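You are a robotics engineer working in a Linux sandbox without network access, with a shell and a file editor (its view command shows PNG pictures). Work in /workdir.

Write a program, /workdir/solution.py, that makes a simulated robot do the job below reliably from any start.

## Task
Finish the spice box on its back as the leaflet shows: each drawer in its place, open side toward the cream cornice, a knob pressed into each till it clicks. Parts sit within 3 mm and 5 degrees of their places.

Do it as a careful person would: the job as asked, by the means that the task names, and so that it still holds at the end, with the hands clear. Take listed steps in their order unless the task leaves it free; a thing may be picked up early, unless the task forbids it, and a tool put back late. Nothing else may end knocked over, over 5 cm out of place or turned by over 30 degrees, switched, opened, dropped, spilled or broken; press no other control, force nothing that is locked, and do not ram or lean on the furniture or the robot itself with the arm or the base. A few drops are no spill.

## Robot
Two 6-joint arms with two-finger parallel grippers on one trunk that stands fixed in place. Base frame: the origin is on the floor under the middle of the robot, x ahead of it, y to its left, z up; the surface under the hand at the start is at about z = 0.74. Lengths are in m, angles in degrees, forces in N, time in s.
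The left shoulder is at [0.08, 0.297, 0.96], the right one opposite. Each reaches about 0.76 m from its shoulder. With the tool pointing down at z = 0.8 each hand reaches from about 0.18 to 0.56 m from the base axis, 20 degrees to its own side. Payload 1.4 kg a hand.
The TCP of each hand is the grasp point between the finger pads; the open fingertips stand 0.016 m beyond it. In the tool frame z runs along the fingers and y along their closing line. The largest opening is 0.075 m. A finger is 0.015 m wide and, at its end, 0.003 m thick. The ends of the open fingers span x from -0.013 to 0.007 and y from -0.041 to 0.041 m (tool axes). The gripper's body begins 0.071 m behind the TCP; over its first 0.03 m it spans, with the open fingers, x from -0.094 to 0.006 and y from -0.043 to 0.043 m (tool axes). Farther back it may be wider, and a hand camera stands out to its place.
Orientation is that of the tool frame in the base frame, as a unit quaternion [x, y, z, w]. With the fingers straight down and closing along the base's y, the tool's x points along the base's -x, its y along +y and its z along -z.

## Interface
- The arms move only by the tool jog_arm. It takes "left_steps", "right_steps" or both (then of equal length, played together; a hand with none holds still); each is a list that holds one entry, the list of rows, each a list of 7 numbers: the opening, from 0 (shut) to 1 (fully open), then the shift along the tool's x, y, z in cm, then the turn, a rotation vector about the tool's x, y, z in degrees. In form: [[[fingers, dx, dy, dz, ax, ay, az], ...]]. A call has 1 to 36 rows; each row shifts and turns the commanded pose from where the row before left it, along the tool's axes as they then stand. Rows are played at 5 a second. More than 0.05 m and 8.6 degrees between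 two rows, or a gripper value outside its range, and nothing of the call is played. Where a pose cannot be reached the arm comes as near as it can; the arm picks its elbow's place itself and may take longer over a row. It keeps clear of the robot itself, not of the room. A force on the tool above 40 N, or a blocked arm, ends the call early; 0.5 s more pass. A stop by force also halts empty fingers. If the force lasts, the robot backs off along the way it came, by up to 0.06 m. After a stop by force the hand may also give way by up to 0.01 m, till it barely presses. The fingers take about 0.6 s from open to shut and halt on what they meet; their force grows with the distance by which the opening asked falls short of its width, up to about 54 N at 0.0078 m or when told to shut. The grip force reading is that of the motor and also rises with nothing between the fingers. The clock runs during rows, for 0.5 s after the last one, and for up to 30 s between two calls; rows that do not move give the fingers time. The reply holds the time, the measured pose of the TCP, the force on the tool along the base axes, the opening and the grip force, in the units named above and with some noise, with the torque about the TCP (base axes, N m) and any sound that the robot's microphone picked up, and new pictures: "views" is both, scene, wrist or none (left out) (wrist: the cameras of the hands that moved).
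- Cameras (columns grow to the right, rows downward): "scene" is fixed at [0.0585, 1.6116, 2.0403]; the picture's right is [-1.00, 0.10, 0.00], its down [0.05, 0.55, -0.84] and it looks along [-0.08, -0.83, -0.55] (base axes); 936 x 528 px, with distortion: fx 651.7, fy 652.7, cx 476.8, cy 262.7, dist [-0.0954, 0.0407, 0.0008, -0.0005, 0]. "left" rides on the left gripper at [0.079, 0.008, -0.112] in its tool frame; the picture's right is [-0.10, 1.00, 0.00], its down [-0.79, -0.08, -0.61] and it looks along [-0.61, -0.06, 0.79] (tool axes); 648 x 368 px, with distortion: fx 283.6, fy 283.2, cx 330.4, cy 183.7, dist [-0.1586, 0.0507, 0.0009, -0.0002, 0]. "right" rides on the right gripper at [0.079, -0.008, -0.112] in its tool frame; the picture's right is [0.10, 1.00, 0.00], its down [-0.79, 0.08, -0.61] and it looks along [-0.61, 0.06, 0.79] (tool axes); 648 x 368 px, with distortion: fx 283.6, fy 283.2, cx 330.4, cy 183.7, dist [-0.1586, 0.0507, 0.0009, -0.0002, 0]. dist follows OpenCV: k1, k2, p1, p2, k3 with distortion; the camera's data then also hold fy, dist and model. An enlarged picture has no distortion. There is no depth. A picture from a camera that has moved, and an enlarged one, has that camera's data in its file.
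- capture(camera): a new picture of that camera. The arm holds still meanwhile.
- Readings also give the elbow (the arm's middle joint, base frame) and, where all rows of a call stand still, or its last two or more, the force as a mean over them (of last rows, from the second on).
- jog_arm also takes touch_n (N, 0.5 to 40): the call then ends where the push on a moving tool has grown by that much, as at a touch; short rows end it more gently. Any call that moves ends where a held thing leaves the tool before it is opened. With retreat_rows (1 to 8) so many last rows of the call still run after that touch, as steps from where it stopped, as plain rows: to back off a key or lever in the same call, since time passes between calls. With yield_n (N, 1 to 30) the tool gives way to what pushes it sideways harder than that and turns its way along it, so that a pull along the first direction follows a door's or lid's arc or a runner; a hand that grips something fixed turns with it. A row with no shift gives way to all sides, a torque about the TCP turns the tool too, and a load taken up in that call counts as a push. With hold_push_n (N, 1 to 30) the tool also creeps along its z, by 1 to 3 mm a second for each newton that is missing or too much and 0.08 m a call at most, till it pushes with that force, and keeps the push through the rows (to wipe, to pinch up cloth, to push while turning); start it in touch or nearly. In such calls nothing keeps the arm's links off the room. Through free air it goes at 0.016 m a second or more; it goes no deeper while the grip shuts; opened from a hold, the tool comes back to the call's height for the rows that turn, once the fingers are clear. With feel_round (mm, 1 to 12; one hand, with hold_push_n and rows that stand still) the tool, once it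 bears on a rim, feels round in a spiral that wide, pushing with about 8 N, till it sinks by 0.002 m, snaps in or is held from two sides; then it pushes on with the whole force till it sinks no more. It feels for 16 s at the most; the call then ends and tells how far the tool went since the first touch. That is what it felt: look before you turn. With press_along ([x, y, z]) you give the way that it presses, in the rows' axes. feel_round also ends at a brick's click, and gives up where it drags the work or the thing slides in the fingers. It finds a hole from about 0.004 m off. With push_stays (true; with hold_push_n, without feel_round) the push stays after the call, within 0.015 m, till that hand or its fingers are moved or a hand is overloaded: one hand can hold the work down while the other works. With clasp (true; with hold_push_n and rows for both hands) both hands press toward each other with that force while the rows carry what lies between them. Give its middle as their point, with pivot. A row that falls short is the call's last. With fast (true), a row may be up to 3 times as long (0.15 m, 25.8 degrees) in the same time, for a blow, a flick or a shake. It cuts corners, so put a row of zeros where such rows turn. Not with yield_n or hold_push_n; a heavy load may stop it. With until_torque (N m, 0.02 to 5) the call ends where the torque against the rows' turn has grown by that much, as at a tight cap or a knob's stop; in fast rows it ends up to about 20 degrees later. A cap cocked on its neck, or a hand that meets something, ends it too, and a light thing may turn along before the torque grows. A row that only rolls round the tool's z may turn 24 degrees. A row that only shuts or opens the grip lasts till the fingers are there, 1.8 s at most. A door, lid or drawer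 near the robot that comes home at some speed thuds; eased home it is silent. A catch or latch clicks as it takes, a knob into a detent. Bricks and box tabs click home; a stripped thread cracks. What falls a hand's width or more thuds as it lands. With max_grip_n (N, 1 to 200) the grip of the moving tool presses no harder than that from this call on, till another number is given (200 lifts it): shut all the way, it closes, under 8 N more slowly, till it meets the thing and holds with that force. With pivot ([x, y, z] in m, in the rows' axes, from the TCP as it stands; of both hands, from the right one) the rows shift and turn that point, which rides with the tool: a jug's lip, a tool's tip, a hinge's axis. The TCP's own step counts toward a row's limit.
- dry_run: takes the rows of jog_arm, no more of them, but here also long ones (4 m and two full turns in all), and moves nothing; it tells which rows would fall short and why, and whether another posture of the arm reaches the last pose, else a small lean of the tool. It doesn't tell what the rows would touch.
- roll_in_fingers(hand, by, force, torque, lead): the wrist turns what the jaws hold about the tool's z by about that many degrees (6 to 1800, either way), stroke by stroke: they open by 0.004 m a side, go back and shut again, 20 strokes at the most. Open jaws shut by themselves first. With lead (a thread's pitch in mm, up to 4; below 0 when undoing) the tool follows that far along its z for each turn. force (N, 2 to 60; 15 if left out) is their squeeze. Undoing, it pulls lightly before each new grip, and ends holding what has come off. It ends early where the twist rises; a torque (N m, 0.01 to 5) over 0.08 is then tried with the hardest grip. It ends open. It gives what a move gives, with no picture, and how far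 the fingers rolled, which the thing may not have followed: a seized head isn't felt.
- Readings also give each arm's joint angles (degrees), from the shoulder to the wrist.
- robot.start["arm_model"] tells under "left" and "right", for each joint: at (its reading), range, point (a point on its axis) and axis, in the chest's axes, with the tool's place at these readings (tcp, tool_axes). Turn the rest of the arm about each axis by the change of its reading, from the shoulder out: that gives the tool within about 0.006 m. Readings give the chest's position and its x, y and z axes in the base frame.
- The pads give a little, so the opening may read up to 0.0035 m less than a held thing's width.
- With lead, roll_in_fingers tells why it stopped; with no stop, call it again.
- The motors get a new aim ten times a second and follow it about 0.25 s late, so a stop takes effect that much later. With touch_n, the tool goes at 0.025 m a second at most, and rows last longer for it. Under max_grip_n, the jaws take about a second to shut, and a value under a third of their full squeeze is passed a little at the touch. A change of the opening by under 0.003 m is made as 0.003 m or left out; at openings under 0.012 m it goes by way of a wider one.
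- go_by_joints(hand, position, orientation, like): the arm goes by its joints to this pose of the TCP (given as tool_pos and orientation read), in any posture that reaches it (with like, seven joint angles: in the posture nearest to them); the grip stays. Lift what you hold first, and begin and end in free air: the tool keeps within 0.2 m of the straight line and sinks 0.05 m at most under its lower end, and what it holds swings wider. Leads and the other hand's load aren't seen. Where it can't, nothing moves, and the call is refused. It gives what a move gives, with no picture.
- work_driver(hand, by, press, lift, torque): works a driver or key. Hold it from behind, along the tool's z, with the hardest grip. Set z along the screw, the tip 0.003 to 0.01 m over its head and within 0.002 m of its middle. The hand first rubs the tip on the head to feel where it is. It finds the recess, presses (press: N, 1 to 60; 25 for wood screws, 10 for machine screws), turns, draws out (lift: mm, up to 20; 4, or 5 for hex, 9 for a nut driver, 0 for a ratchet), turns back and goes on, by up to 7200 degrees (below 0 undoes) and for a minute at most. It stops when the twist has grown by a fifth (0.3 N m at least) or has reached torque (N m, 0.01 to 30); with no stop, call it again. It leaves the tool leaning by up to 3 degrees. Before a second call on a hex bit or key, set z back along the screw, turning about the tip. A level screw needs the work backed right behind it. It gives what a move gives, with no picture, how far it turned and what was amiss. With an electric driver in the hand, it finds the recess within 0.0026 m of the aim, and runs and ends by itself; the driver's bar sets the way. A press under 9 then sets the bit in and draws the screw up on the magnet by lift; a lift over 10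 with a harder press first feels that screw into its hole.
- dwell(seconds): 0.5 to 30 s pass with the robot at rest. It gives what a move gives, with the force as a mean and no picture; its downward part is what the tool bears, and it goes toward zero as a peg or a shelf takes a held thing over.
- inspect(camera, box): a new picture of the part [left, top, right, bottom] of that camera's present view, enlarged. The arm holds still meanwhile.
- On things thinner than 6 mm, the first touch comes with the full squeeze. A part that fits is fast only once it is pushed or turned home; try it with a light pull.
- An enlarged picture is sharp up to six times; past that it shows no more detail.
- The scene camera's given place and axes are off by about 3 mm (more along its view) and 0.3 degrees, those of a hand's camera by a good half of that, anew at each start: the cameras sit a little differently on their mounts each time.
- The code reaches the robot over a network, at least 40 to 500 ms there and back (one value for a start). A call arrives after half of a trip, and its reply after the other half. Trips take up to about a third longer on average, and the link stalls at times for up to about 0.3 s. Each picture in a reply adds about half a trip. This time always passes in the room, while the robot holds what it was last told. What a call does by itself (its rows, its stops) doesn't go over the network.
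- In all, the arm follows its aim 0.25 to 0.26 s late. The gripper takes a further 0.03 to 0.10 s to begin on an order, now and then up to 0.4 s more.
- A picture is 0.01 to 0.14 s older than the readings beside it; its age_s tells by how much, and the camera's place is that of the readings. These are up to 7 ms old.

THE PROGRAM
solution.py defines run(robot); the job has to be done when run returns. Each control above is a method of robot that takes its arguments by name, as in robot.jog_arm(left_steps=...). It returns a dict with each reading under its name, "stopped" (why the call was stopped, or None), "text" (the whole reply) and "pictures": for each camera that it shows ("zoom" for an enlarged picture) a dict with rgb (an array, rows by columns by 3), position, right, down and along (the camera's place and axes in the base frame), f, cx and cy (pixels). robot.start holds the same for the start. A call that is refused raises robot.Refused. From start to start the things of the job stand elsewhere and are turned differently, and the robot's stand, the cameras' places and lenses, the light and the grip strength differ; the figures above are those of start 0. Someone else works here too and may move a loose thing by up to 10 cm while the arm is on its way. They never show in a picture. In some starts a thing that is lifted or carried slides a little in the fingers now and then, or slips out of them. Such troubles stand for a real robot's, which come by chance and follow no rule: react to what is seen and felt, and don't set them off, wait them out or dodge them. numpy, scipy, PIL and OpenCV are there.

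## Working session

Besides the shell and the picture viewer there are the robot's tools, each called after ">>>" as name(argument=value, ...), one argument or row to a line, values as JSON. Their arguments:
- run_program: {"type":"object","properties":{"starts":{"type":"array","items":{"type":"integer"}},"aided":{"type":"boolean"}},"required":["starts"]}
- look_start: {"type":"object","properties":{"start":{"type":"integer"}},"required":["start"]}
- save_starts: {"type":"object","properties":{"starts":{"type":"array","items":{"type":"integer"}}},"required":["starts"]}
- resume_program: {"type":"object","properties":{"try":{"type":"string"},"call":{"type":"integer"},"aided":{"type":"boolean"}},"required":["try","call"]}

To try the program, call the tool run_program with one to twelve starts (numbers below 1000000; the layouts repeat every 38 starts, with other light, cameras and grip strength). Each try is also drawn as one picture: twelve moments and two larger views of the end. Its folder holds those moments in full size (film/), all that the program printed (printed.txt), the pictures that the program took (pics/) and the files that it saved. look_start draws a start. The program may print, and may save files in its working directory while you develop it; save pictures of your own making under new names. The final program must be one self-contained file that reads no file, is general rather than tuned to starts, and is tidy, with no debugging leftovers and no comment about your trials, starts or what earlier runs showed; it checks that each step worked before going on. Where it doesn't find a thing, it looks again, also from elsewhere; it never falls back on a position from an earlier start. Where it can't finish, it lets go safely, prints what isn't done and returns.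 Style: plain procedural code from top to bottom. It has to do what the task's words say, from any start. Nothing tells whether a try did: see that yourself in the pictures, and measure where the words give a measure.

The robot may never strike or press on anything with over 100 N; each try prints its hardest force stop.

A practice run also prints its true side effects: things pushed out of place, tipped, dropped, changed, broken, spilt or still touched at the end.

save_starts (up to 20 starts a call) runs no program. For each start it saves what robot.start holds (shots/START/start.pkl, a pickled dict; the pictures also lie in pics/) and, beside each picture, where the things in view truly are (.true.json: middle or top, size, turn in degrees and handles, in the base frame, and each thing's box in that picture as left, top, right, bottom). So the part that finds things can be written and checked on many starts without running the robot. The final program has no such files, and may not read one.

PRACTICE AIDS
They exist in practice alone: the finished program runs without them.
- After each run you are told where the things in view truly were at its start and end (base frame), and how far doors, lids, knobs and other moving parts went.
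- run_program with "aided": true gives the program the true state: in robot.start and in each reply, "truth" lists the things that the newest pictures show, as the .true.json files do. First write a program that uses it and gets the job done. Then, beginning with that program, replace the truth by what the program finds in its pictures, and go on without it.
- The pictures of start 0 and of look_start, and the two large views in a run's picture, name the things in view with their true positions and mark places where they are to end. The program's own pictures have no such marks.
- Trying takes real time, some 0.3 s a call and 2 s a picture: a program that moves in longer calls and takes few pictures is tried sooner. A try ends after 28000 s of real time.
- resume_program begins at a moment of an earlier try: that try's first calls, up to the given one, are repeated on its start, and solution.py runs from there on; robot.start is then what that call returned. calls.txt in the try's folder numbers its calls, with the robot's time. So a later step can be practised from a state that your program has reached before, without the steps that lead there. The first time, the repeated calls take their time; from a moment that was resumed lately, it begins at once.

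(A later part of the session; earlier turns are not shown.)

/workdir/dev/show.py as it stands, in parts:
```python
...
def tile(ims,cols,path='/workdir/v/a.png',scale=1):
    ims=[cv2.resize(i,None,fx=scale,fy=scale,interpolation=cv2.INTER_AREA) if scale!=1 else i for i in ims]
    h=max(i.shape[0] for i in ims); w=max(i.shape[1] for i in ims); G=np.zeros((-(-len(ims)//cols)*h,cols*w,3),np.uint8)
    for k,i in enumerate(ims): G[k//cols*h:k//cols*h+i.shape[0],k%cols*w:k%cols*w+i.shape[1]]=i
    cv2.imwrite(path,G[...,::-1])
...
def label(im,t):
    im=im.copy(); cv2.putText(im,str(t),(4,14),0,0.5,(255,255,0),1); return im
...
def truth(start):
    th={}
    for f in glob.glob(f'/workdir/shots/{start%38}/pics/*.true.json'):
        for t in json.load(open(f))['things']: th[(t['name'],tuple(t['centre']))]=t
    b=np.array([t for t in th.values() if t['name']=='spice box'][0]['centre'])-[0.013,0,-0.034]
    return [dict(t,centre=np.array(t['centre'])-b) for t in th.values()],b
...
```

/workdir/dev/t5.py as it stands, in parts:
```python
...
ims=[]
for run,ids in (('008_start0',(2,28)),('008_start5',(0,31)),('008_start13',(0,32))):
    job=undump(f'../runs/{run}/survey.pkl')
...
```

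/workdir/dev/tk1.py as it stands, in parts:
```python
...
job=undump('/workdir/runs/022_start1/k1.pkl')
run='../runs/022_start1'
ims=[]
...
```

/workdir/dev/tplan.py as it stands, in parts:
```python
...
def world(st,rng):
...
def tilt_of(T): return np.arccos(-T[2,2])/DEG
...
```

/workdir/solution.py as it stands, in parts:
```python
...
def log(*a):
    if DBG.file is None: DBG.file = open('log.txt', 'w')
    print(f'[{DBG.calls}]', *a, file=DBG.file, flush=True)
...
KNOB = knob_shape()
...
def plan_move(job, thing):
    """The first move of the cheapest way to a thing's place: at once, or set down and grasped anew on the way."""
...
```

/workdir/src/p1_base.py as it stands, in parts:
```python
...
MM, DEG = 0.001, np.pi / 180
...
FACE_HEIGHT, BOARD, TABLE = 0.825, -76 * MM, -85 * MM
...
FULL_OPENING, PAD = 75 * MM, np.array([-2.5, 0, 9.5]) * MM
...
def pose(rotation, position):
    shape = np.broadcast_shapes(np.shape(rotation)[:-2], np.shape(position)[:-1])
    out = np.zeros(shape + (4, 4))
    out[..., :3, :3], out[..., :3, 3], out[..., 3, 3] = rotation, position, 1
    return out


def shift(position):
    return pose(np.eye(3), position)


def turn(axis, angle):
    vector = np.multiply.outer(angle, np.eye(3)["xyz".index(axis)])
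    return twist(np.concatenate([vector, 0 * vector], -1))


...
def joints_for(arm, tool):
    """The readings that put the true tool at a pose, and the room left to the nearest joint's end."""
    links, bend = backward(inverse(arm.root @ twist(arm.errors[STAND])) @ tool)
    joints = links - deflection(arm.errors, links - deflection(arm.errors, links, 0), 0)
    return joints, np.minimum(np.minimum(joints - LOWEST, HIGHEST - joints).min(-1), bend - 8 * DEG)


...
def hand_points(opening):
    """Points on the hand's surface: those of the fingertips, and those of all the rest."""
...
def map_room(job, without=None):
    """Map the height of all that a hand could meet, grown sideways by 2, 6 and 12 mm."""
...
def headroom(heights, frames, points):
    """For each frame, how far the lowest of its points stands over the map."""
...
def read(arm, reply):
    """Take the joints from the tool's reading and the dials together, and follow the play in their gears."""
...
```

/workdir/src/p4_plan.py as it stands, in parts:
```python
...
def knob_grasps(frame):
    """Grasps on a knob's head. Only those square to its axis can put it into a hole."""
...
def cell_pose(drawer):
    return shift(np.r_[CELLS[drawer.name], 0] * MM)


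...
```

View /workdir/v/a.png

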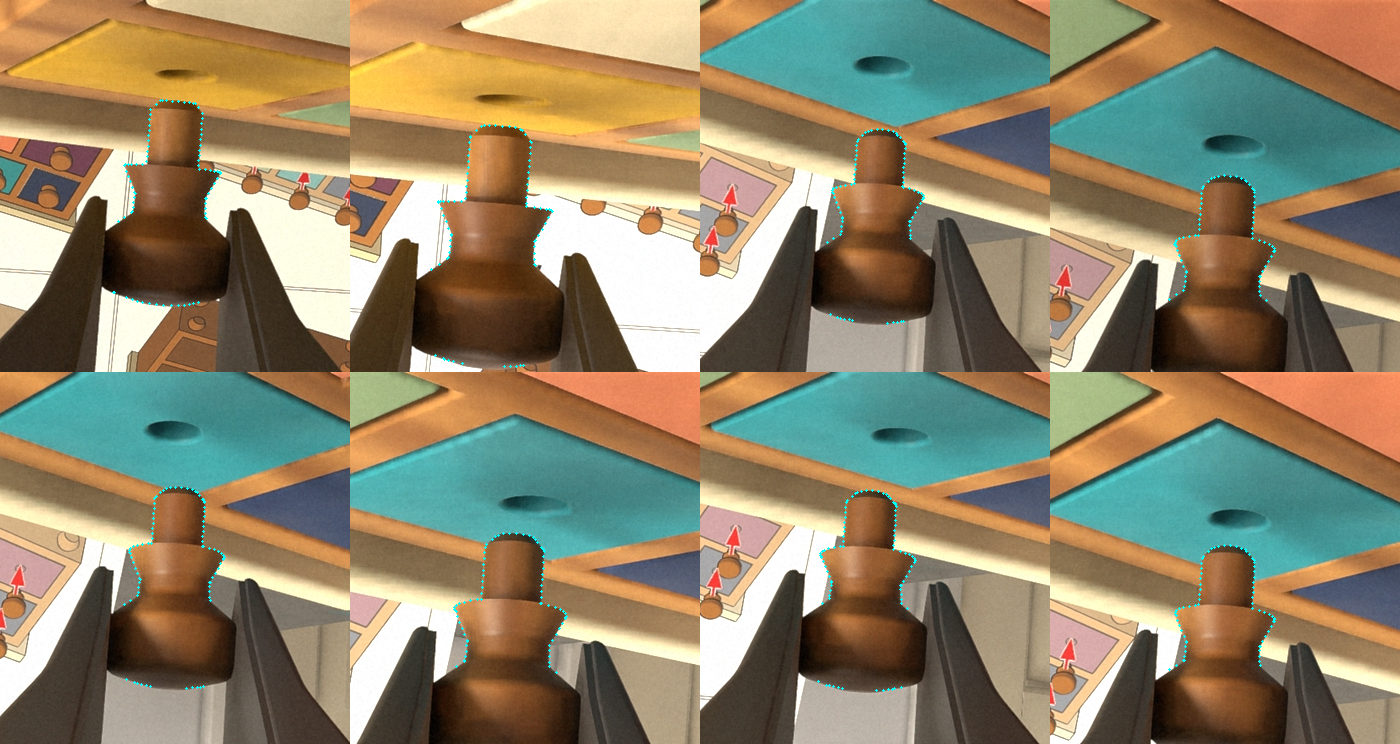

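```bash
cd /workdir/dev && cat tplan.py; python3 - <<'EOF'
from show import *
for st in range(26):
    th,b=truth(st)
    out=[]
    for t in th:
        c=t['centre']
        if 'drawer' in t['name'] and (t['tilt']): out.append(f"{t['name'].split()[0]} {np.round(c/MM)} yaw {t['yaw']} tilt {t['tilt']}")
        if 'knob' in t['name'] and (c[0]>0.1 or abs(t['tilt']-76)>8 or abs(c[1])>0.4 or c[2]>-0.06): out.append(f"K {np.round(c/MM)} yaw {t['yaw']} tilt {t['tilt']}")
    lf=[t for t in th if 'leaflet' in t['name']]
    print(st,b[:2],sum('knob' in t['name'] for t in th),'; '.join(out), '| leaf',np.round(lf[0]['centre']/MM)[:2] if lf else '', lf[0]['yaw'] if lf else '')
EOF
```

```text
from show import *
DBG.file=sys.stdout
def world(st,rng):
    th,b=truth(st); start=pickle.load(open(f'/workdir/shots/{st}/start.pkl','rb'))
    job=SimpleNamespace(arms=[new_arm(n,start) for n in SHOULDERS],surveyed=True,random=np.random.default_rng(0),leaflet=shift((0.205,0.05,TABLE)),knobs=[],drawers=[])
    for a in job.arms: a.root=shift(a.shoulder-b+(0,0,-0.003)); a.errors[3]=rng.normal()*2.5*DEG
    for n,(x,y) in CELLS.items():
        t=[t for t in th if n in t['name']][0]; F=shift(t['centre'])@turn('z',(t['yaw']+90)*DEG)
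        if t['tilt']>45: F=F@turn('y',np.pi/2*rng.choice([-1,1]))
        else: F=shift(t['centre'])@turn('x',-np.sign(t['centre'][1])*t['tilt']*DEG)@turn('z',(t['yaw']+90)*DEG)
        job.drawers.append(SimpleNamespace(name=n,shape=NARROW if x>0 else WIDE,pose=F@shift((0,0,.035)),done=False,failed=[],knob=None))
    for t in th:
        if 'knob' in t['name']:
            F=shift(t['centre'])@turn('z',(t['yaw']+rng.choice([147,213])+180)*DEG)@turn('y',-t['tilt']*DEG)@shift((0,0,.009))
            if t['tilt']==76: F[2,3]=floor_under(F[:3,3])+0.0108
            job.knobs.append(SimpleNamespace(name='k',shape=KNOB,pose=F,done=False,failed=[]))
    return job,b
def tilt_of(T): return np.arccos(-T[2,2])/DEG
if __name__=='__main__':
  for st in map(int,sys.argv[1:]):
    job,b=world(st,np.random.default_rng(st)); line=f'{st} {b[0]:.3f} {b[1]:.3f}'; t0=time.time()
    for th in job.drawers+sorted(job.knobs,key=lambda k:-k.pose[0,3]):
        line+=' '+th.name[:2]+':'
        for _ in range(4):
            m=plan_move(job,th)
            if m is None: line+=f'NONE{(th.pose[:2,3]/MM).round()}'; break
            line+=m.hold[0].name[0]+('' if m.hold[1].square else '~'); th.pose=m.target
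            if m.drawer: line+=f'{m.cost:.1f}/{tilt_of(m.target@m.hold[1].pose):.0f}'; break
        if th.shape is not KNOB: th.pose=cell_pose(th); th.done=True
        elif m and m.drawer: m.drawer.knob=th
    print(line,f'{time.time()-t0:.0f}s',flush=True)
0 [ 0.52 -0.03] 7 orange [-72. 430. -45.] yaw -66.0 tilt 11; K [182.   4. -76.] yaw -167.0 tilt 76; K [ 115. -211.  -67.] yaw -8.0 tilt 76 | leaf  
1 [ 0.41 -0.03] 7 K [165. 109. -76.] yaw -117.0 tilt 76 | leaf  
2 [ 0.46 -0.03] 7 cream [-11. 433. -45.] yaw 125.0 tilt 8; K [ 43. 416. -69.] yaw 56.0 tilt 180 | leaf  
3 [ 0.46 -0.08] 7 K [ 24. 418. -76.] yaw 110.0 tilt 76 | leaf  
4 [ 0.36 -0.18] 6  | leaf [286.  45.] -85.0
5 [ 0.41 -0.18] 7 yellow [ 53. 447. -62.] yaw 15.0 tilt 90 | leaf  
6 [ 0.36 -0.18] 7 orange [146. 260. -43.] yaw -128.0 tilt 13 | leaf  
7 [ 0.46 -0.18] 7 K [  1. 408. -73.] yaw 106.0 tilt 48; K [-174.   78.  -65.] yaw 155.0 tilt 96 | leaf  
8 [0.41 0.02] 7 cream [-122.  417.  -44.] yaw 111.0 tilt 11; K [102. 242. -67.] yaw 103.0 tilt 76 | leaf  
9 [ 0.41 -0.08] 7 K [128. 234. -67.] yaw -1.0 tilt 76; K [127. -30. -67.] yaw -81.0 tilt 76 | leaf  
10 [ 0.46 -0.03] 7  | leaf  
11 [ 0.41 -0.03] 7 cream [ 62. 417. -44.] yaw -94.0 tilt 13; K [127. 104. -67.] yaw 106.0 tilt 76 | leaf  
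12 [ 0.52 -0.03] 7 K [ -69. -425.  -76.] yaw -78.0 tilt 76 | leaf  
13 [ 0.46 -0.03] 6 green [ -68. -411.  -43.] yaw -49.0 tilt 17; cream [ 54. 455. -62.] yaw 166.0 tilt 90; K [129. 187. -67.] yaw -31.0 tilt 76 | leaf  
14 [0.52 0.02] 7 cream [ -8. 455. -62.] yaw 157.0 tilt 90 | leaf  
15 [0.46 0.02] 7 cream [-118.  419.  -44.] yaw 75.0 tilt 11 | leaf  
16 [ 0.46 -0.03] 7 teal [-76. 423. -45.] yaw -40.0 tilt 11; purple [-105. -446.  -62.] yaw -29.0 tilt 90 | leaf  
17 [ 0.46 -0.18] 7 orange [  7. 411. -43.] yaw -110.0 tilt 14 | leaf  
18 [ 0.41 -0.03] 7 yellow [ 13. 451. -62.] yaw -17.0 tilt 90; K [181. -29. -76.] yaw -131.0 tilt 76 | leaf  
19 [ 0.36 -0.03] 6 K [121. 348. -67.] yaw 69.0 tilt 76 | leaf [325.  23.] -103.0
20 [ 0.41 -0.08] 7 cream [ 56. 458. -62.] yaw -20.0 tilt 90 | leaf  
21 [ 0.41 -0.08] 7 yellow [105. 441. -62.] yaw 149.0 tilt 90 | leaf  
22 [0.41 0.02] 7 orange [ -9. 432. -45.] yaw 46.0 tilt 8 | leaf  
23 [0.52 0.02] 7  | leaf  
24 [ 0.36 -0.03] 7  | leaf  
25 [0.52 0.02] 7 K [160. 114. -76.] yaw 5.0 tilt 76 | leaf  
```

```bash
cd /workdir/dev && python3 - <<'EOF'
from show import *
ims=[]
for st,name in ((5,'yellow'),(13,'cream'),(14,'cream'),(16,'purple'),(18,'yellow'),(20,'cream'),(21,'yellow'),(0,'orange'),(7,'knob')):
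    best=None
    for f in glob.glob(f'/workdir/shots/{st}/pics/*.true.json'):
        for t in json.load(open(f))['things']:
            if name in t['name'] and (name!='knob' or t['tilt']==48):
                bx=t['box']; a=(bx[2]-bx[0])*(bx[3]-bx[1])
                if best is None or a>best[0]: best=(a,f,bx,t)
    im=cv2.imread(best[1].replace('.true.json','.png'))[...,::-1]; bx=best[2]; c=np.array([(bx[0]+bx[2])/2,(bx[1]+bx[3])/2]); h=max(bx[2]-bx[0],bx[3]-bx[1],30)*1.2
    M=np.array([[200/h,0,200-c[0]*200/h],[0,200/h,200-c[1]*200/h]])
    ims.append(label(cv2.warpAffine(im,M,(400,400),flags=cv2.INTER_CUBIC),f"{st} {best[1][-15:-10]} {best[3]['yaw']}"))
    print(st,best[3])
tile(ims,5,scale=0.8)
for r in ('008_start5','008_start13'):
    import os
    print(os.listdir('../runs/'+r))
EOF
```

```text
5 {'name': 'yellow spice drawer', 'centre': [0.468, 0.269, 0.763], 'size': [0.046, 0.046, 0.07], 'yaw': 15.0, 'tilt': 90, 'foot_top_z': [0.74, 0.786], 'box': [486, 140, 550, 192]}
13 {'name': 'cream spice drawer', 'centre': [0.519, 0.427, 0.763], 'size': [0.064, 0.046, 0.07], 'yaw': 166.0, 'tilt': 90, 'foot_top_z': [0.74, 0.786], 'box': [560, 175, 629, 223]}
14 {'name': 'cream spice drawer', 'centre': [0.507, 0.477, 0.763], 'size': [0.064, 0.046, 0.07], 'yaw': 157.0, 'tilt': 90, 'foot_top_z': [0.74, 0.786], 'box': [333, 185, 390, 241]}
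16 {'name': 'purple spice drawer', 'centre': [0.36, -0.474, 0.763], 'size': [0.064, 0.046, 0.07], 'yaw': -29.0, 'tilt': 90, 'foot_top_z': [0.74, 0.786], 'box': [1, 26, 97, 109]}Traceback (most recent call last):
  File "<stdin>", line 8, in <module>
KeyError: 'box'
```

View /workdir/v/a.png

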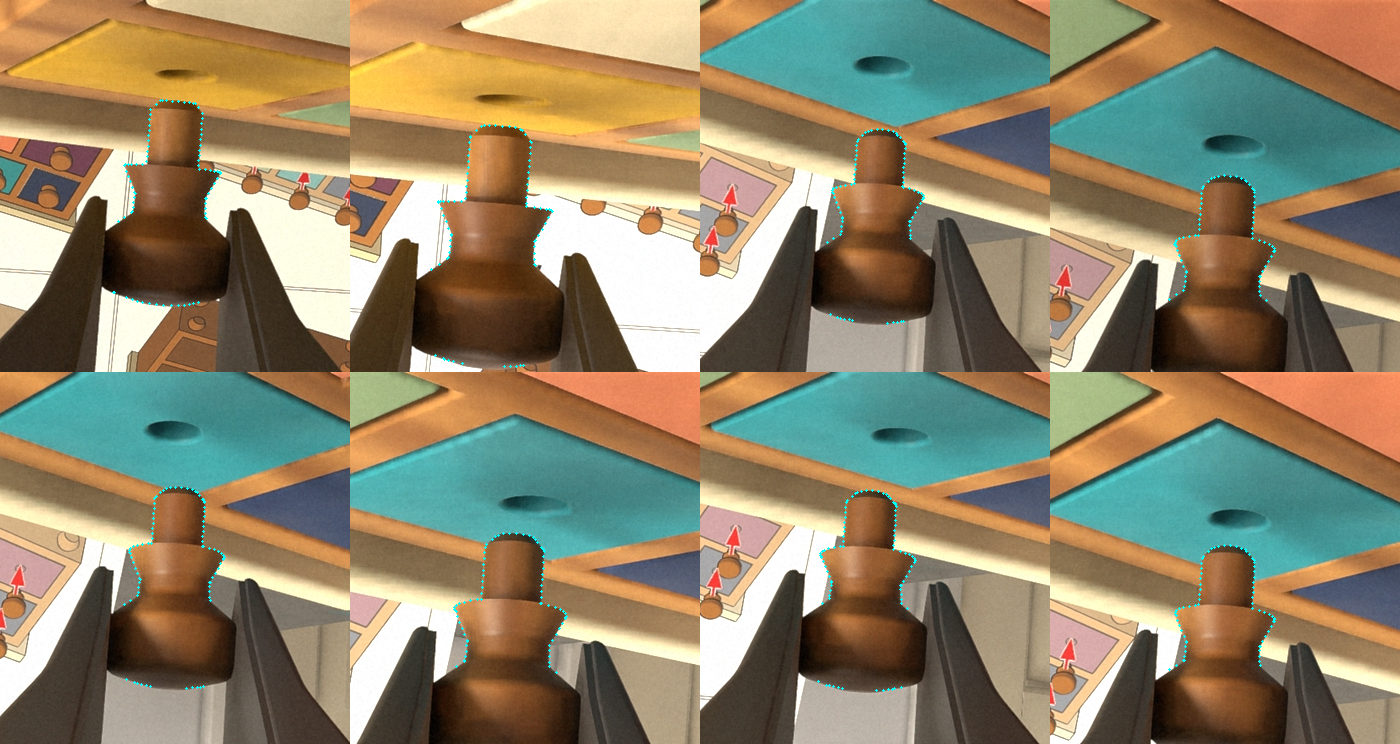

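```bash
cd /workdir/dev && python3 - <<'EOF'
from show import *
ims=[]
for st,name in ((5,'yellow'),(13,'cream'),(14,'cream'),(16,'purple'),(18,'yellow'),(20,'cream'),(21,'yellow'),(0,'orange'),(7,'knob'),(0,'far')):
    best=None
    for f in glob.glob(f'/workdir/shots/{st}/pics/*.true.json'):
        for t in json.load(open(f))['things']:
            if 'box' in t and (name in t['name'] and (name!='knob' or t['tilt']==48) or name=='far' and 'knob' in t['name'] and t['centre'][0]>0.69):
                bx=t['box']; a=(bx[2]-bx[0])*(bx[3]-bx[1])
                if best is None or a>best[0]: best=(a,f,bx,t)
    if best is None: continue
    im=cv2.imread(best[1].replace('.true.json','.png'))[...,::-1]; bx=best[2]; c=np.array([(bx[0]+bx[2])/2,(bx[1]+bx[3])/2]); h=max(bx[2]-bx[0],bx[3]-bx[1],30)*1.2
    M=np.array([[200/h,0,200-c[0]*200/h],[0,200/h,200-c[1]*200/h]])
    ims.append(label(cv2.warpAffine(im,M,(400,400),flags=cv2.INTER_CUBIC),f"{st} {best[1][-15:-10]} {best[3]['yaw']}"))
tile(ims,5,scale=0.8)
EOF
```

```text
(no output)
```

View /workdir/v/a.png

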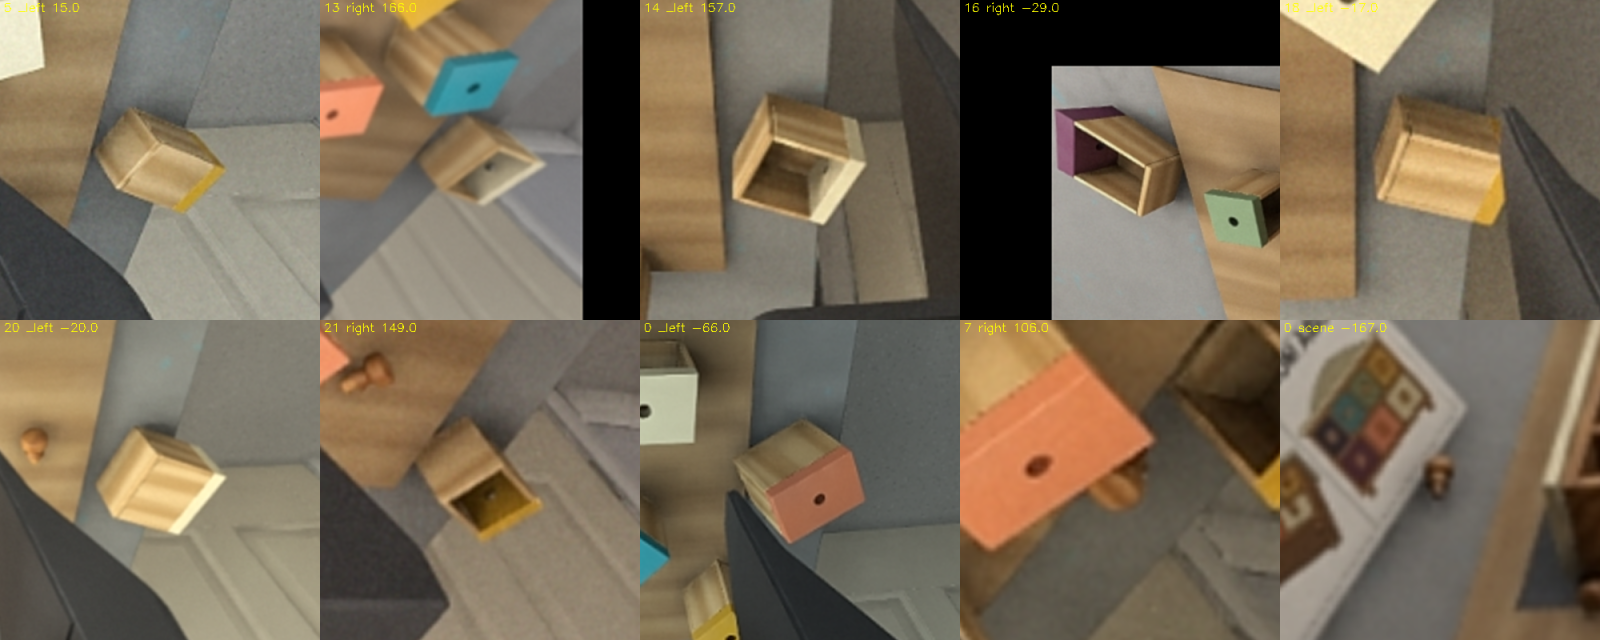

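```bash
cd /workdir/dev && python3 - <<'EOF'
s=open('tplan.py').read()
s=s.replace("F=F@turn('y',np.pi/2*rng.choice([-1,1]))","F=F@turn('y',np.pi/2*np.sign(F[1,0]*t['centre'][1]))")
s=s.replace("leaflet=shift((0.205,0.05,TABLE))","leaflet=shift((0.225,0.05,TABLE))")
open('tplan.py','w').write(s)
EOF
(python3 tplan.py 5 13 14 16 0 2 > /tmp/a.txt &  python3 tplan.py 18 20 21 7 9 25 > /tmp/b.txt; wait); cat /tmp/a.txt /tmp/b.txt
```

```text
5 0.415 -0.178 bl:r1.1/12 te:r1.1/36 gr:r1.3/12 ye:lr1.1/36 pu:r1.1/14 or:lr1.1/24 cr:r1.1/12 k:r1.0/76 k:r1.0/64 k:r1.0/34 k:r1.0/64 k:r1.3/58 k:l2.0/64 k:rr1.3/34 9s
13 0.465 -0.028 bl:r1.7/36 te:l1.1/24 gr:r1.1/24 ye:lr1.1/36 pu:r1.1/24 or:l1.1/24 cr:NONE[ 62. 489.] k:l1.1/34 k:r1.0/70 k:ll1.0/46 k:r1.0/70 k:r1.9/76 k:r1.9/52 6s
14 0.515 0.022 bl:r1.4/60 te:l1.2/24 gr:r1.7/48 ye:l1.3/48 pu:r1.3/48 or:ll1.1/24 cr:NONE[  6. 487.] k:l1.0/64 k:l1.0/64 k:l~l1.0/64 k:r1.1/34 k:r1.3/64 k:l1.3/64 k:r1.9/34 9s
16 0.465 -0.028 bl:r1.5/36 te:l1.1/24 gr:r1.1/24 ye:l1.6/48 pu:rr1.1/24 or:r1.2/36 cr:l1.2/36 k:l1.0/70 k:r1.1/34 k:r1.7/82 k:l1.0/52 k:l2.3/58 k:l1.3/58 k:r1.7/76 6s
0 0.515 -0.028 bl:rr1.3/48 te:l1.2/36 gr:r1.6/28 ye:l1.4/60 pu:r1.3/36 or:l1.2/36 cr:lr1.3/48 k:NONE[190.   1.] k:r1.1/34 k:l1.1/34 k:r1.1/34 k:r1.6/46 k:r~r1.3/64 k:r1.4/76 8s
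2 0.465 -0.028 bl:r1.5/36 te:ll1.1/24 gr:r1.1/24 ye:l1.3/48 pu:rr1.1/24 or:ll1.1/24 cr:ll1.1/36 k:NONE[ 43. 416.] k:r2.1/64 k:r1.1/58 k:r1.0/64 k:ll1.0/52 k:r1.3/64 k:r~r1.3/58 15s
18 0.415 -0.028 bl:r1.5/24 te:l1.6/12 gr:r1.0/12 ye:l1.6/75 pu:rr1.0/12 or:l1.0/12 cr:l1.3/24 k:r~l1.0/64 k:r1.0/34 k:r2.0/64 k:l1.1/70 k:ll1.0/52 k:l1.7/70 k:NONE[-197. -234.] 7s
20 0.415 -0.078 bl:r1.1/12 te:r1.2/36 gr:r1.3/0 ye:r1.4/24 pu:r1.0/12 or:lr1.1/24 cr:l1.9/75 k:l1.1/34 k:l1.8/82 k:r1.0/34 k:r1.2/58 k:r1.3/46 k:r1.6/70 k:r1.3/46 5s
21 0.415 -0.078 bl:r1.1/12 te:l1.1/24 gr:r1.4/0 ye:NONE[123. 471.] pu:r1.0/0 or:l1.1/24 cr:l1.5/36 k:l1.1/34 k:l1.0/70 k:NONE[-114.   95.] k:r1.0/52 k:r2.2/58 k:r1.2/76 k:lr1.3/34 8s
7 0.465 -0.178 bl:r1.1/12 te:lr1.1/12 gr:r1.0/12 ye:lr1.0/12 pu:r1.0/0 or:r1.3/24 cr:r1.1/24 k:r1.1/46 k:l1.0/46 k:r~l1.0/64 k:r1.1/58 k:ll1.3/64 k:NONE[-169.   70.] k:NONE[-175.  110.] 11s
9 0.415 -0.078 bl:r1.1/12 te:r1.3/36 gr:r1.4/0 ye:r2.1/60 pu:r1.1/12 or:lr1.1/24 cr:l1.3/36 k:r~r1.0/52 k:l1.1/40 k:r1.0/64 k:r1.1/34 k:r1.3/34 k:l1.3/52 k:r~r1.3/52 12s
25 0.515 0.022 bl:r1.7/60 te:l1.9/28 gr:rr1.1/36 ye:ll1.3/48 pu:r1.3/48 or:ll1.1/24 cr:l1.2/36 k:l2.0/40 k:l1.1/58 k:r1.9/64 k:ll1.0/52 k:r1.3/64 k:r1.3/58 k:l1.7/34 9s
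```

```bash
cd /workdir/dev && cat > tfar.py <<'EOF'
from tplan import *
job,b=world(0,np.random.default_rng(0))
for d in job.drawers: d.pose=cell_pose(d); d.done=True
k=max(job.knobs,key=lambda k:k.pose[0,3]); print(k.pose[:3,3],b)
for a in job.arms: a.errors[3]=0
map_room(job,without=k)
R=Rotation.random(300000,random_state=1).as_matrix(); R=R[R[:,2,2]<-0.2]
for x in (0.16,0.17,0.18,0.19,0.20):
  for arm in job.arms:
    for opening,pad in ((30*MM,PAD),(0,np.array([-2.5,0,13])*MM)):
        T=pose(R,(x,0.0,TABLE+0.011))@shift(-pad)
        j,room=joints_for(arm,T); ok=room>0
        tips,rest=hand_points(opening)
        idx=np.nonzero(ok)[0]
        idx=idx[headroom(job.heights[0],T[idx],tips)>-1*MM]; idx=idx[headroom(job.heights[1],T[idx],rest)>2*MM]
        s=f'{x} {arm.name} open {opening} reach {ok.sum()} free {len(idx)}'
        if len(idx):
            i=idx[room[idx].argmax()]; s+=f' room {room[i]/DEG:.1f} tilt {tilt_of(T[i]):.0f} side {np.arcsin(T[i][2,1])/DEG:.0f} {j[i]/DEG}'
            i=idx[abs(T[idx,2,1]).argmin()]; s+=f' | least side {np.arcsin(T[i][2,1])/DEG:.0f}'
        print(s)
EOF
python3 tfar.py
```

```text
[ 0.19  0.   -0.07] [ 0.52 -0.03  0.83]
0.16 left open 0.03 reach 9914 free 0
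0.16 left open 0 reach 10246 free 0
0.16 right open 0.03 reach 13400 free 0
0.16 right open 0 reach 13642 free 9 room 12.6 tilt 48 side -15 [ 19.24  80.24  34.21  23.89  27.62 -48.44] | least side -10
0.17 left open 0.03 reach 8575 free 0
0.17 left open 0 reach 8932 free 2 room 3.2 tilt 50 side 24 [-26.4   86.33  24.85  19.43 -14.69  43.98] | least side 24
0.17 right open 0.03 reach 12073 free 0
0.17 right open 0 reach 12385 free 64 room 28.2 tilt 51 side -25 [ 21.29  74.3   49.87   7.12  18.55 -47.84] | least side -15
0.18 left open 0.03 reach 7160 free 0
0.18 left open 0 reach 7596 free 7 room 8.7 tilt 46 side -42 [ -22.25   86.47   30.39   17.21   -7.96 -104.99] | least side -38
0.18 right open 0.03 reach 10729 free 0
0.18 right open 0 reach 11088 free 107 room 25.9 tilt 50 side -31 [ 23.15  75.81  47.5    6.92  10.89 -51.6 ] | least side -19
0.19 left open 0.03 reach 5798 free 0
0.19 left open 0 reach 6226 free 2 room 7.0 tilt 46 side -43 [ -24.59   87.06   28.64   18.1     2.39 -110.95] | least side -43
0.19 right open 0.03 reach 9375 free 0
0.19 right open 0 reach 9728 free 110 room 26.2 tilt 53 side -36 [ 22.36  76.83  47.85   3.21  13.48 -58.11] | least side -23
0.2 left open 0.03 reach 4408 free 0
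0.2 left open 0 reach 4858 free 0
0.2 right open 0.03 reach 7985 free 0
0.2 right open 0 reach 8365 free 126 room 25.5 tilt 54 side -44 [ 23.33  78.32  47.13   0.34   9.23 -64.47] | least side -29
```

```bash
cd /workdir/dev && cat > tnone.py <<'EOF'
from tplan import *
import solution
orig=solution.strains
def spy(job,holds,frames,lift):
    t=orig(job,holds,frames,lift); spy.log.append((t.shape,int(np.isfinite(t).any(1).sum()),int(np.isfinite(t).sum()))); return t
solution.strains=spy
for st in map(int,sys.argv[1:]):
    job,b=world(st,np.random.default_rng(st))
    for th in job.drawers+sorted(job.knobs,key=lambda k:-k.pose[0,3]):
        for _ in range(4):
            spy.log=[]
            m=plan_move(job,th)
            if m is None: print(st,th.name,th.pose[:3,3]/MM,'axis',th.pose[:3,2],spy.log,[a.errors[3]/DEG for a in job.arms]); break
            th.pose=m.target
            if m.drawer: break
        if th.shape is not KNOB: th.pose=cell_pose(th); th.done=True
        elif m and m.drawer: m.drawer.knob=th
EOF
(python3 tnone.py 13 14 2 > /tmp/a.txt &  python3 tnone.py 18 21 7 > /tmp/b.txt; wait); cat /tmp/a.txt /tmp/b.txt
```

```text
13 cream [ 62.47 488.96 -62.  ] axis [0.24 0.97 0.  ] [((144, 1), 5, 5), ((144, 4), 24, 95), ((29, 1350), 26, 4080)] [np.float64(4.566891399893558), np.float64(-7.695829775495085)]
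14 cream [  5.68 487.22 -62.  ] axis [0.39 0.92 0.  ] [((144, 1), 2, 2), ((144, 4), 22, 79), ((24, 1350), 21, 2879)] [np.float64(1.7387994250954213), np.float64(-2.4486854208968283)]
2 k [ 43. 416. -78.] axis [-0. -0. -1.] [((2328, 1), 0, 0), ((384, 210), 294, 12731), ((70, 675), 5, 211)] [np.float64(0.47263345448383265), np.float64(-1.3068711037018685)]
18 k [-197.02 -234.45  -74.2 ] axis [0.89 0.39 0.24] [((1164, 1), 0, 0), ((384, 30), 272, 1995), ((70, 675), 38, 6204)] [np.float64(-1.0808500138527557), np.float64(-2.825241929726057)]
21 yellow [123.03 471.   -62.  ] axis [0.52 0.86 0.  ] [((144, 1), 3, 3), ((144, 4), 25, 70), ((28, 1080), 25, 4171)] [np.float64(0.8969335200097854), np.float64(3.776693270358643)]
21 k [-114.03   95.26  -65.2 ] axis [0.77 0.58 0.24] [((1164, 1), 0, 0), ((384, 150), 304, 9689), ((70, 675), 38, 6664)] [np.float64(0.8969335200097854), np.float64(3.776693270358643)]
7 k [-169.26   70.41  -65.94] axis [ 0.53 -0.84 -0.1 ] [((2328, 1), 3, 3), ((624, 60), 334, 4329), ((73, 675), 36, 5826)] [np.float64(0.0030753833937064356), np.float64(0.7468638437711748)]
7 k [-175.11  109.53  -65.2 ] axis [-0.23 -0.94  0.24] [((1164, 1), 0, 0), ((384, 60), 226, 3271), ((70, 675), 41, 6809)] [np.float64(0.0030753833937064356), np.float64(0.7468638437711748)]
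```

```bash
cd /workdir/dev && cat > tn2.py <<'EOF'
from tplan import *
job,b=world(2,np.random.default_rng(2))
for d in job.drawers: d.pose=cell_pose(d); d.done=True
k=[k for k in job.knobs if k.pose[2,2]<-0.9][0]
print([ (o.pose[:3,3]/MM).round() for o in job.knobs])
map_room(job,without=k)
G=knob_grasps(k.pose); arm=job.arms[0]
T=np.array([k.pose@g.pose for g in G]); j,room=joints_for(arm,T)
tips,rest=hand_points(34*MM)
h0=headroom(job.heights[0],T,tips); h1=headroom(job.heights[1],T,rest)
print((room>2.5*DEG).sum(),(h0>0.3*MM).sum(),(h1>2*MM).sum(),((room>2.5*DEG)&(h0>0.3*MM)).sum(), h0.max())
i=h0.argmax(); print(T[i],j[i]/DEG,room[i]/DEG)
EOF
python3 tn2.py
```

```text
[array([ 43., 416., -78.]), array([ -79., -181.,  -65.]), array([-175.,  147.,  -65.]), array([ -31., -203.,  -65.]), array([  28., -156.,  -65.]), array([  13., -306.,  -65.]), array([-45., 156., -65.])]
252 0 582 0 -0.0005000010132789612
[[-0.45 -0.89  0.    0.05]
 [-0.89  0.45  0.    0.42]
 [-0.   -0.   -1.   -0.07]
 [ 0.    0.    0.    1.  ]] [ 15.09  61.62  62.63  55.37   0.24 -47.91] 32.628998461545876
```

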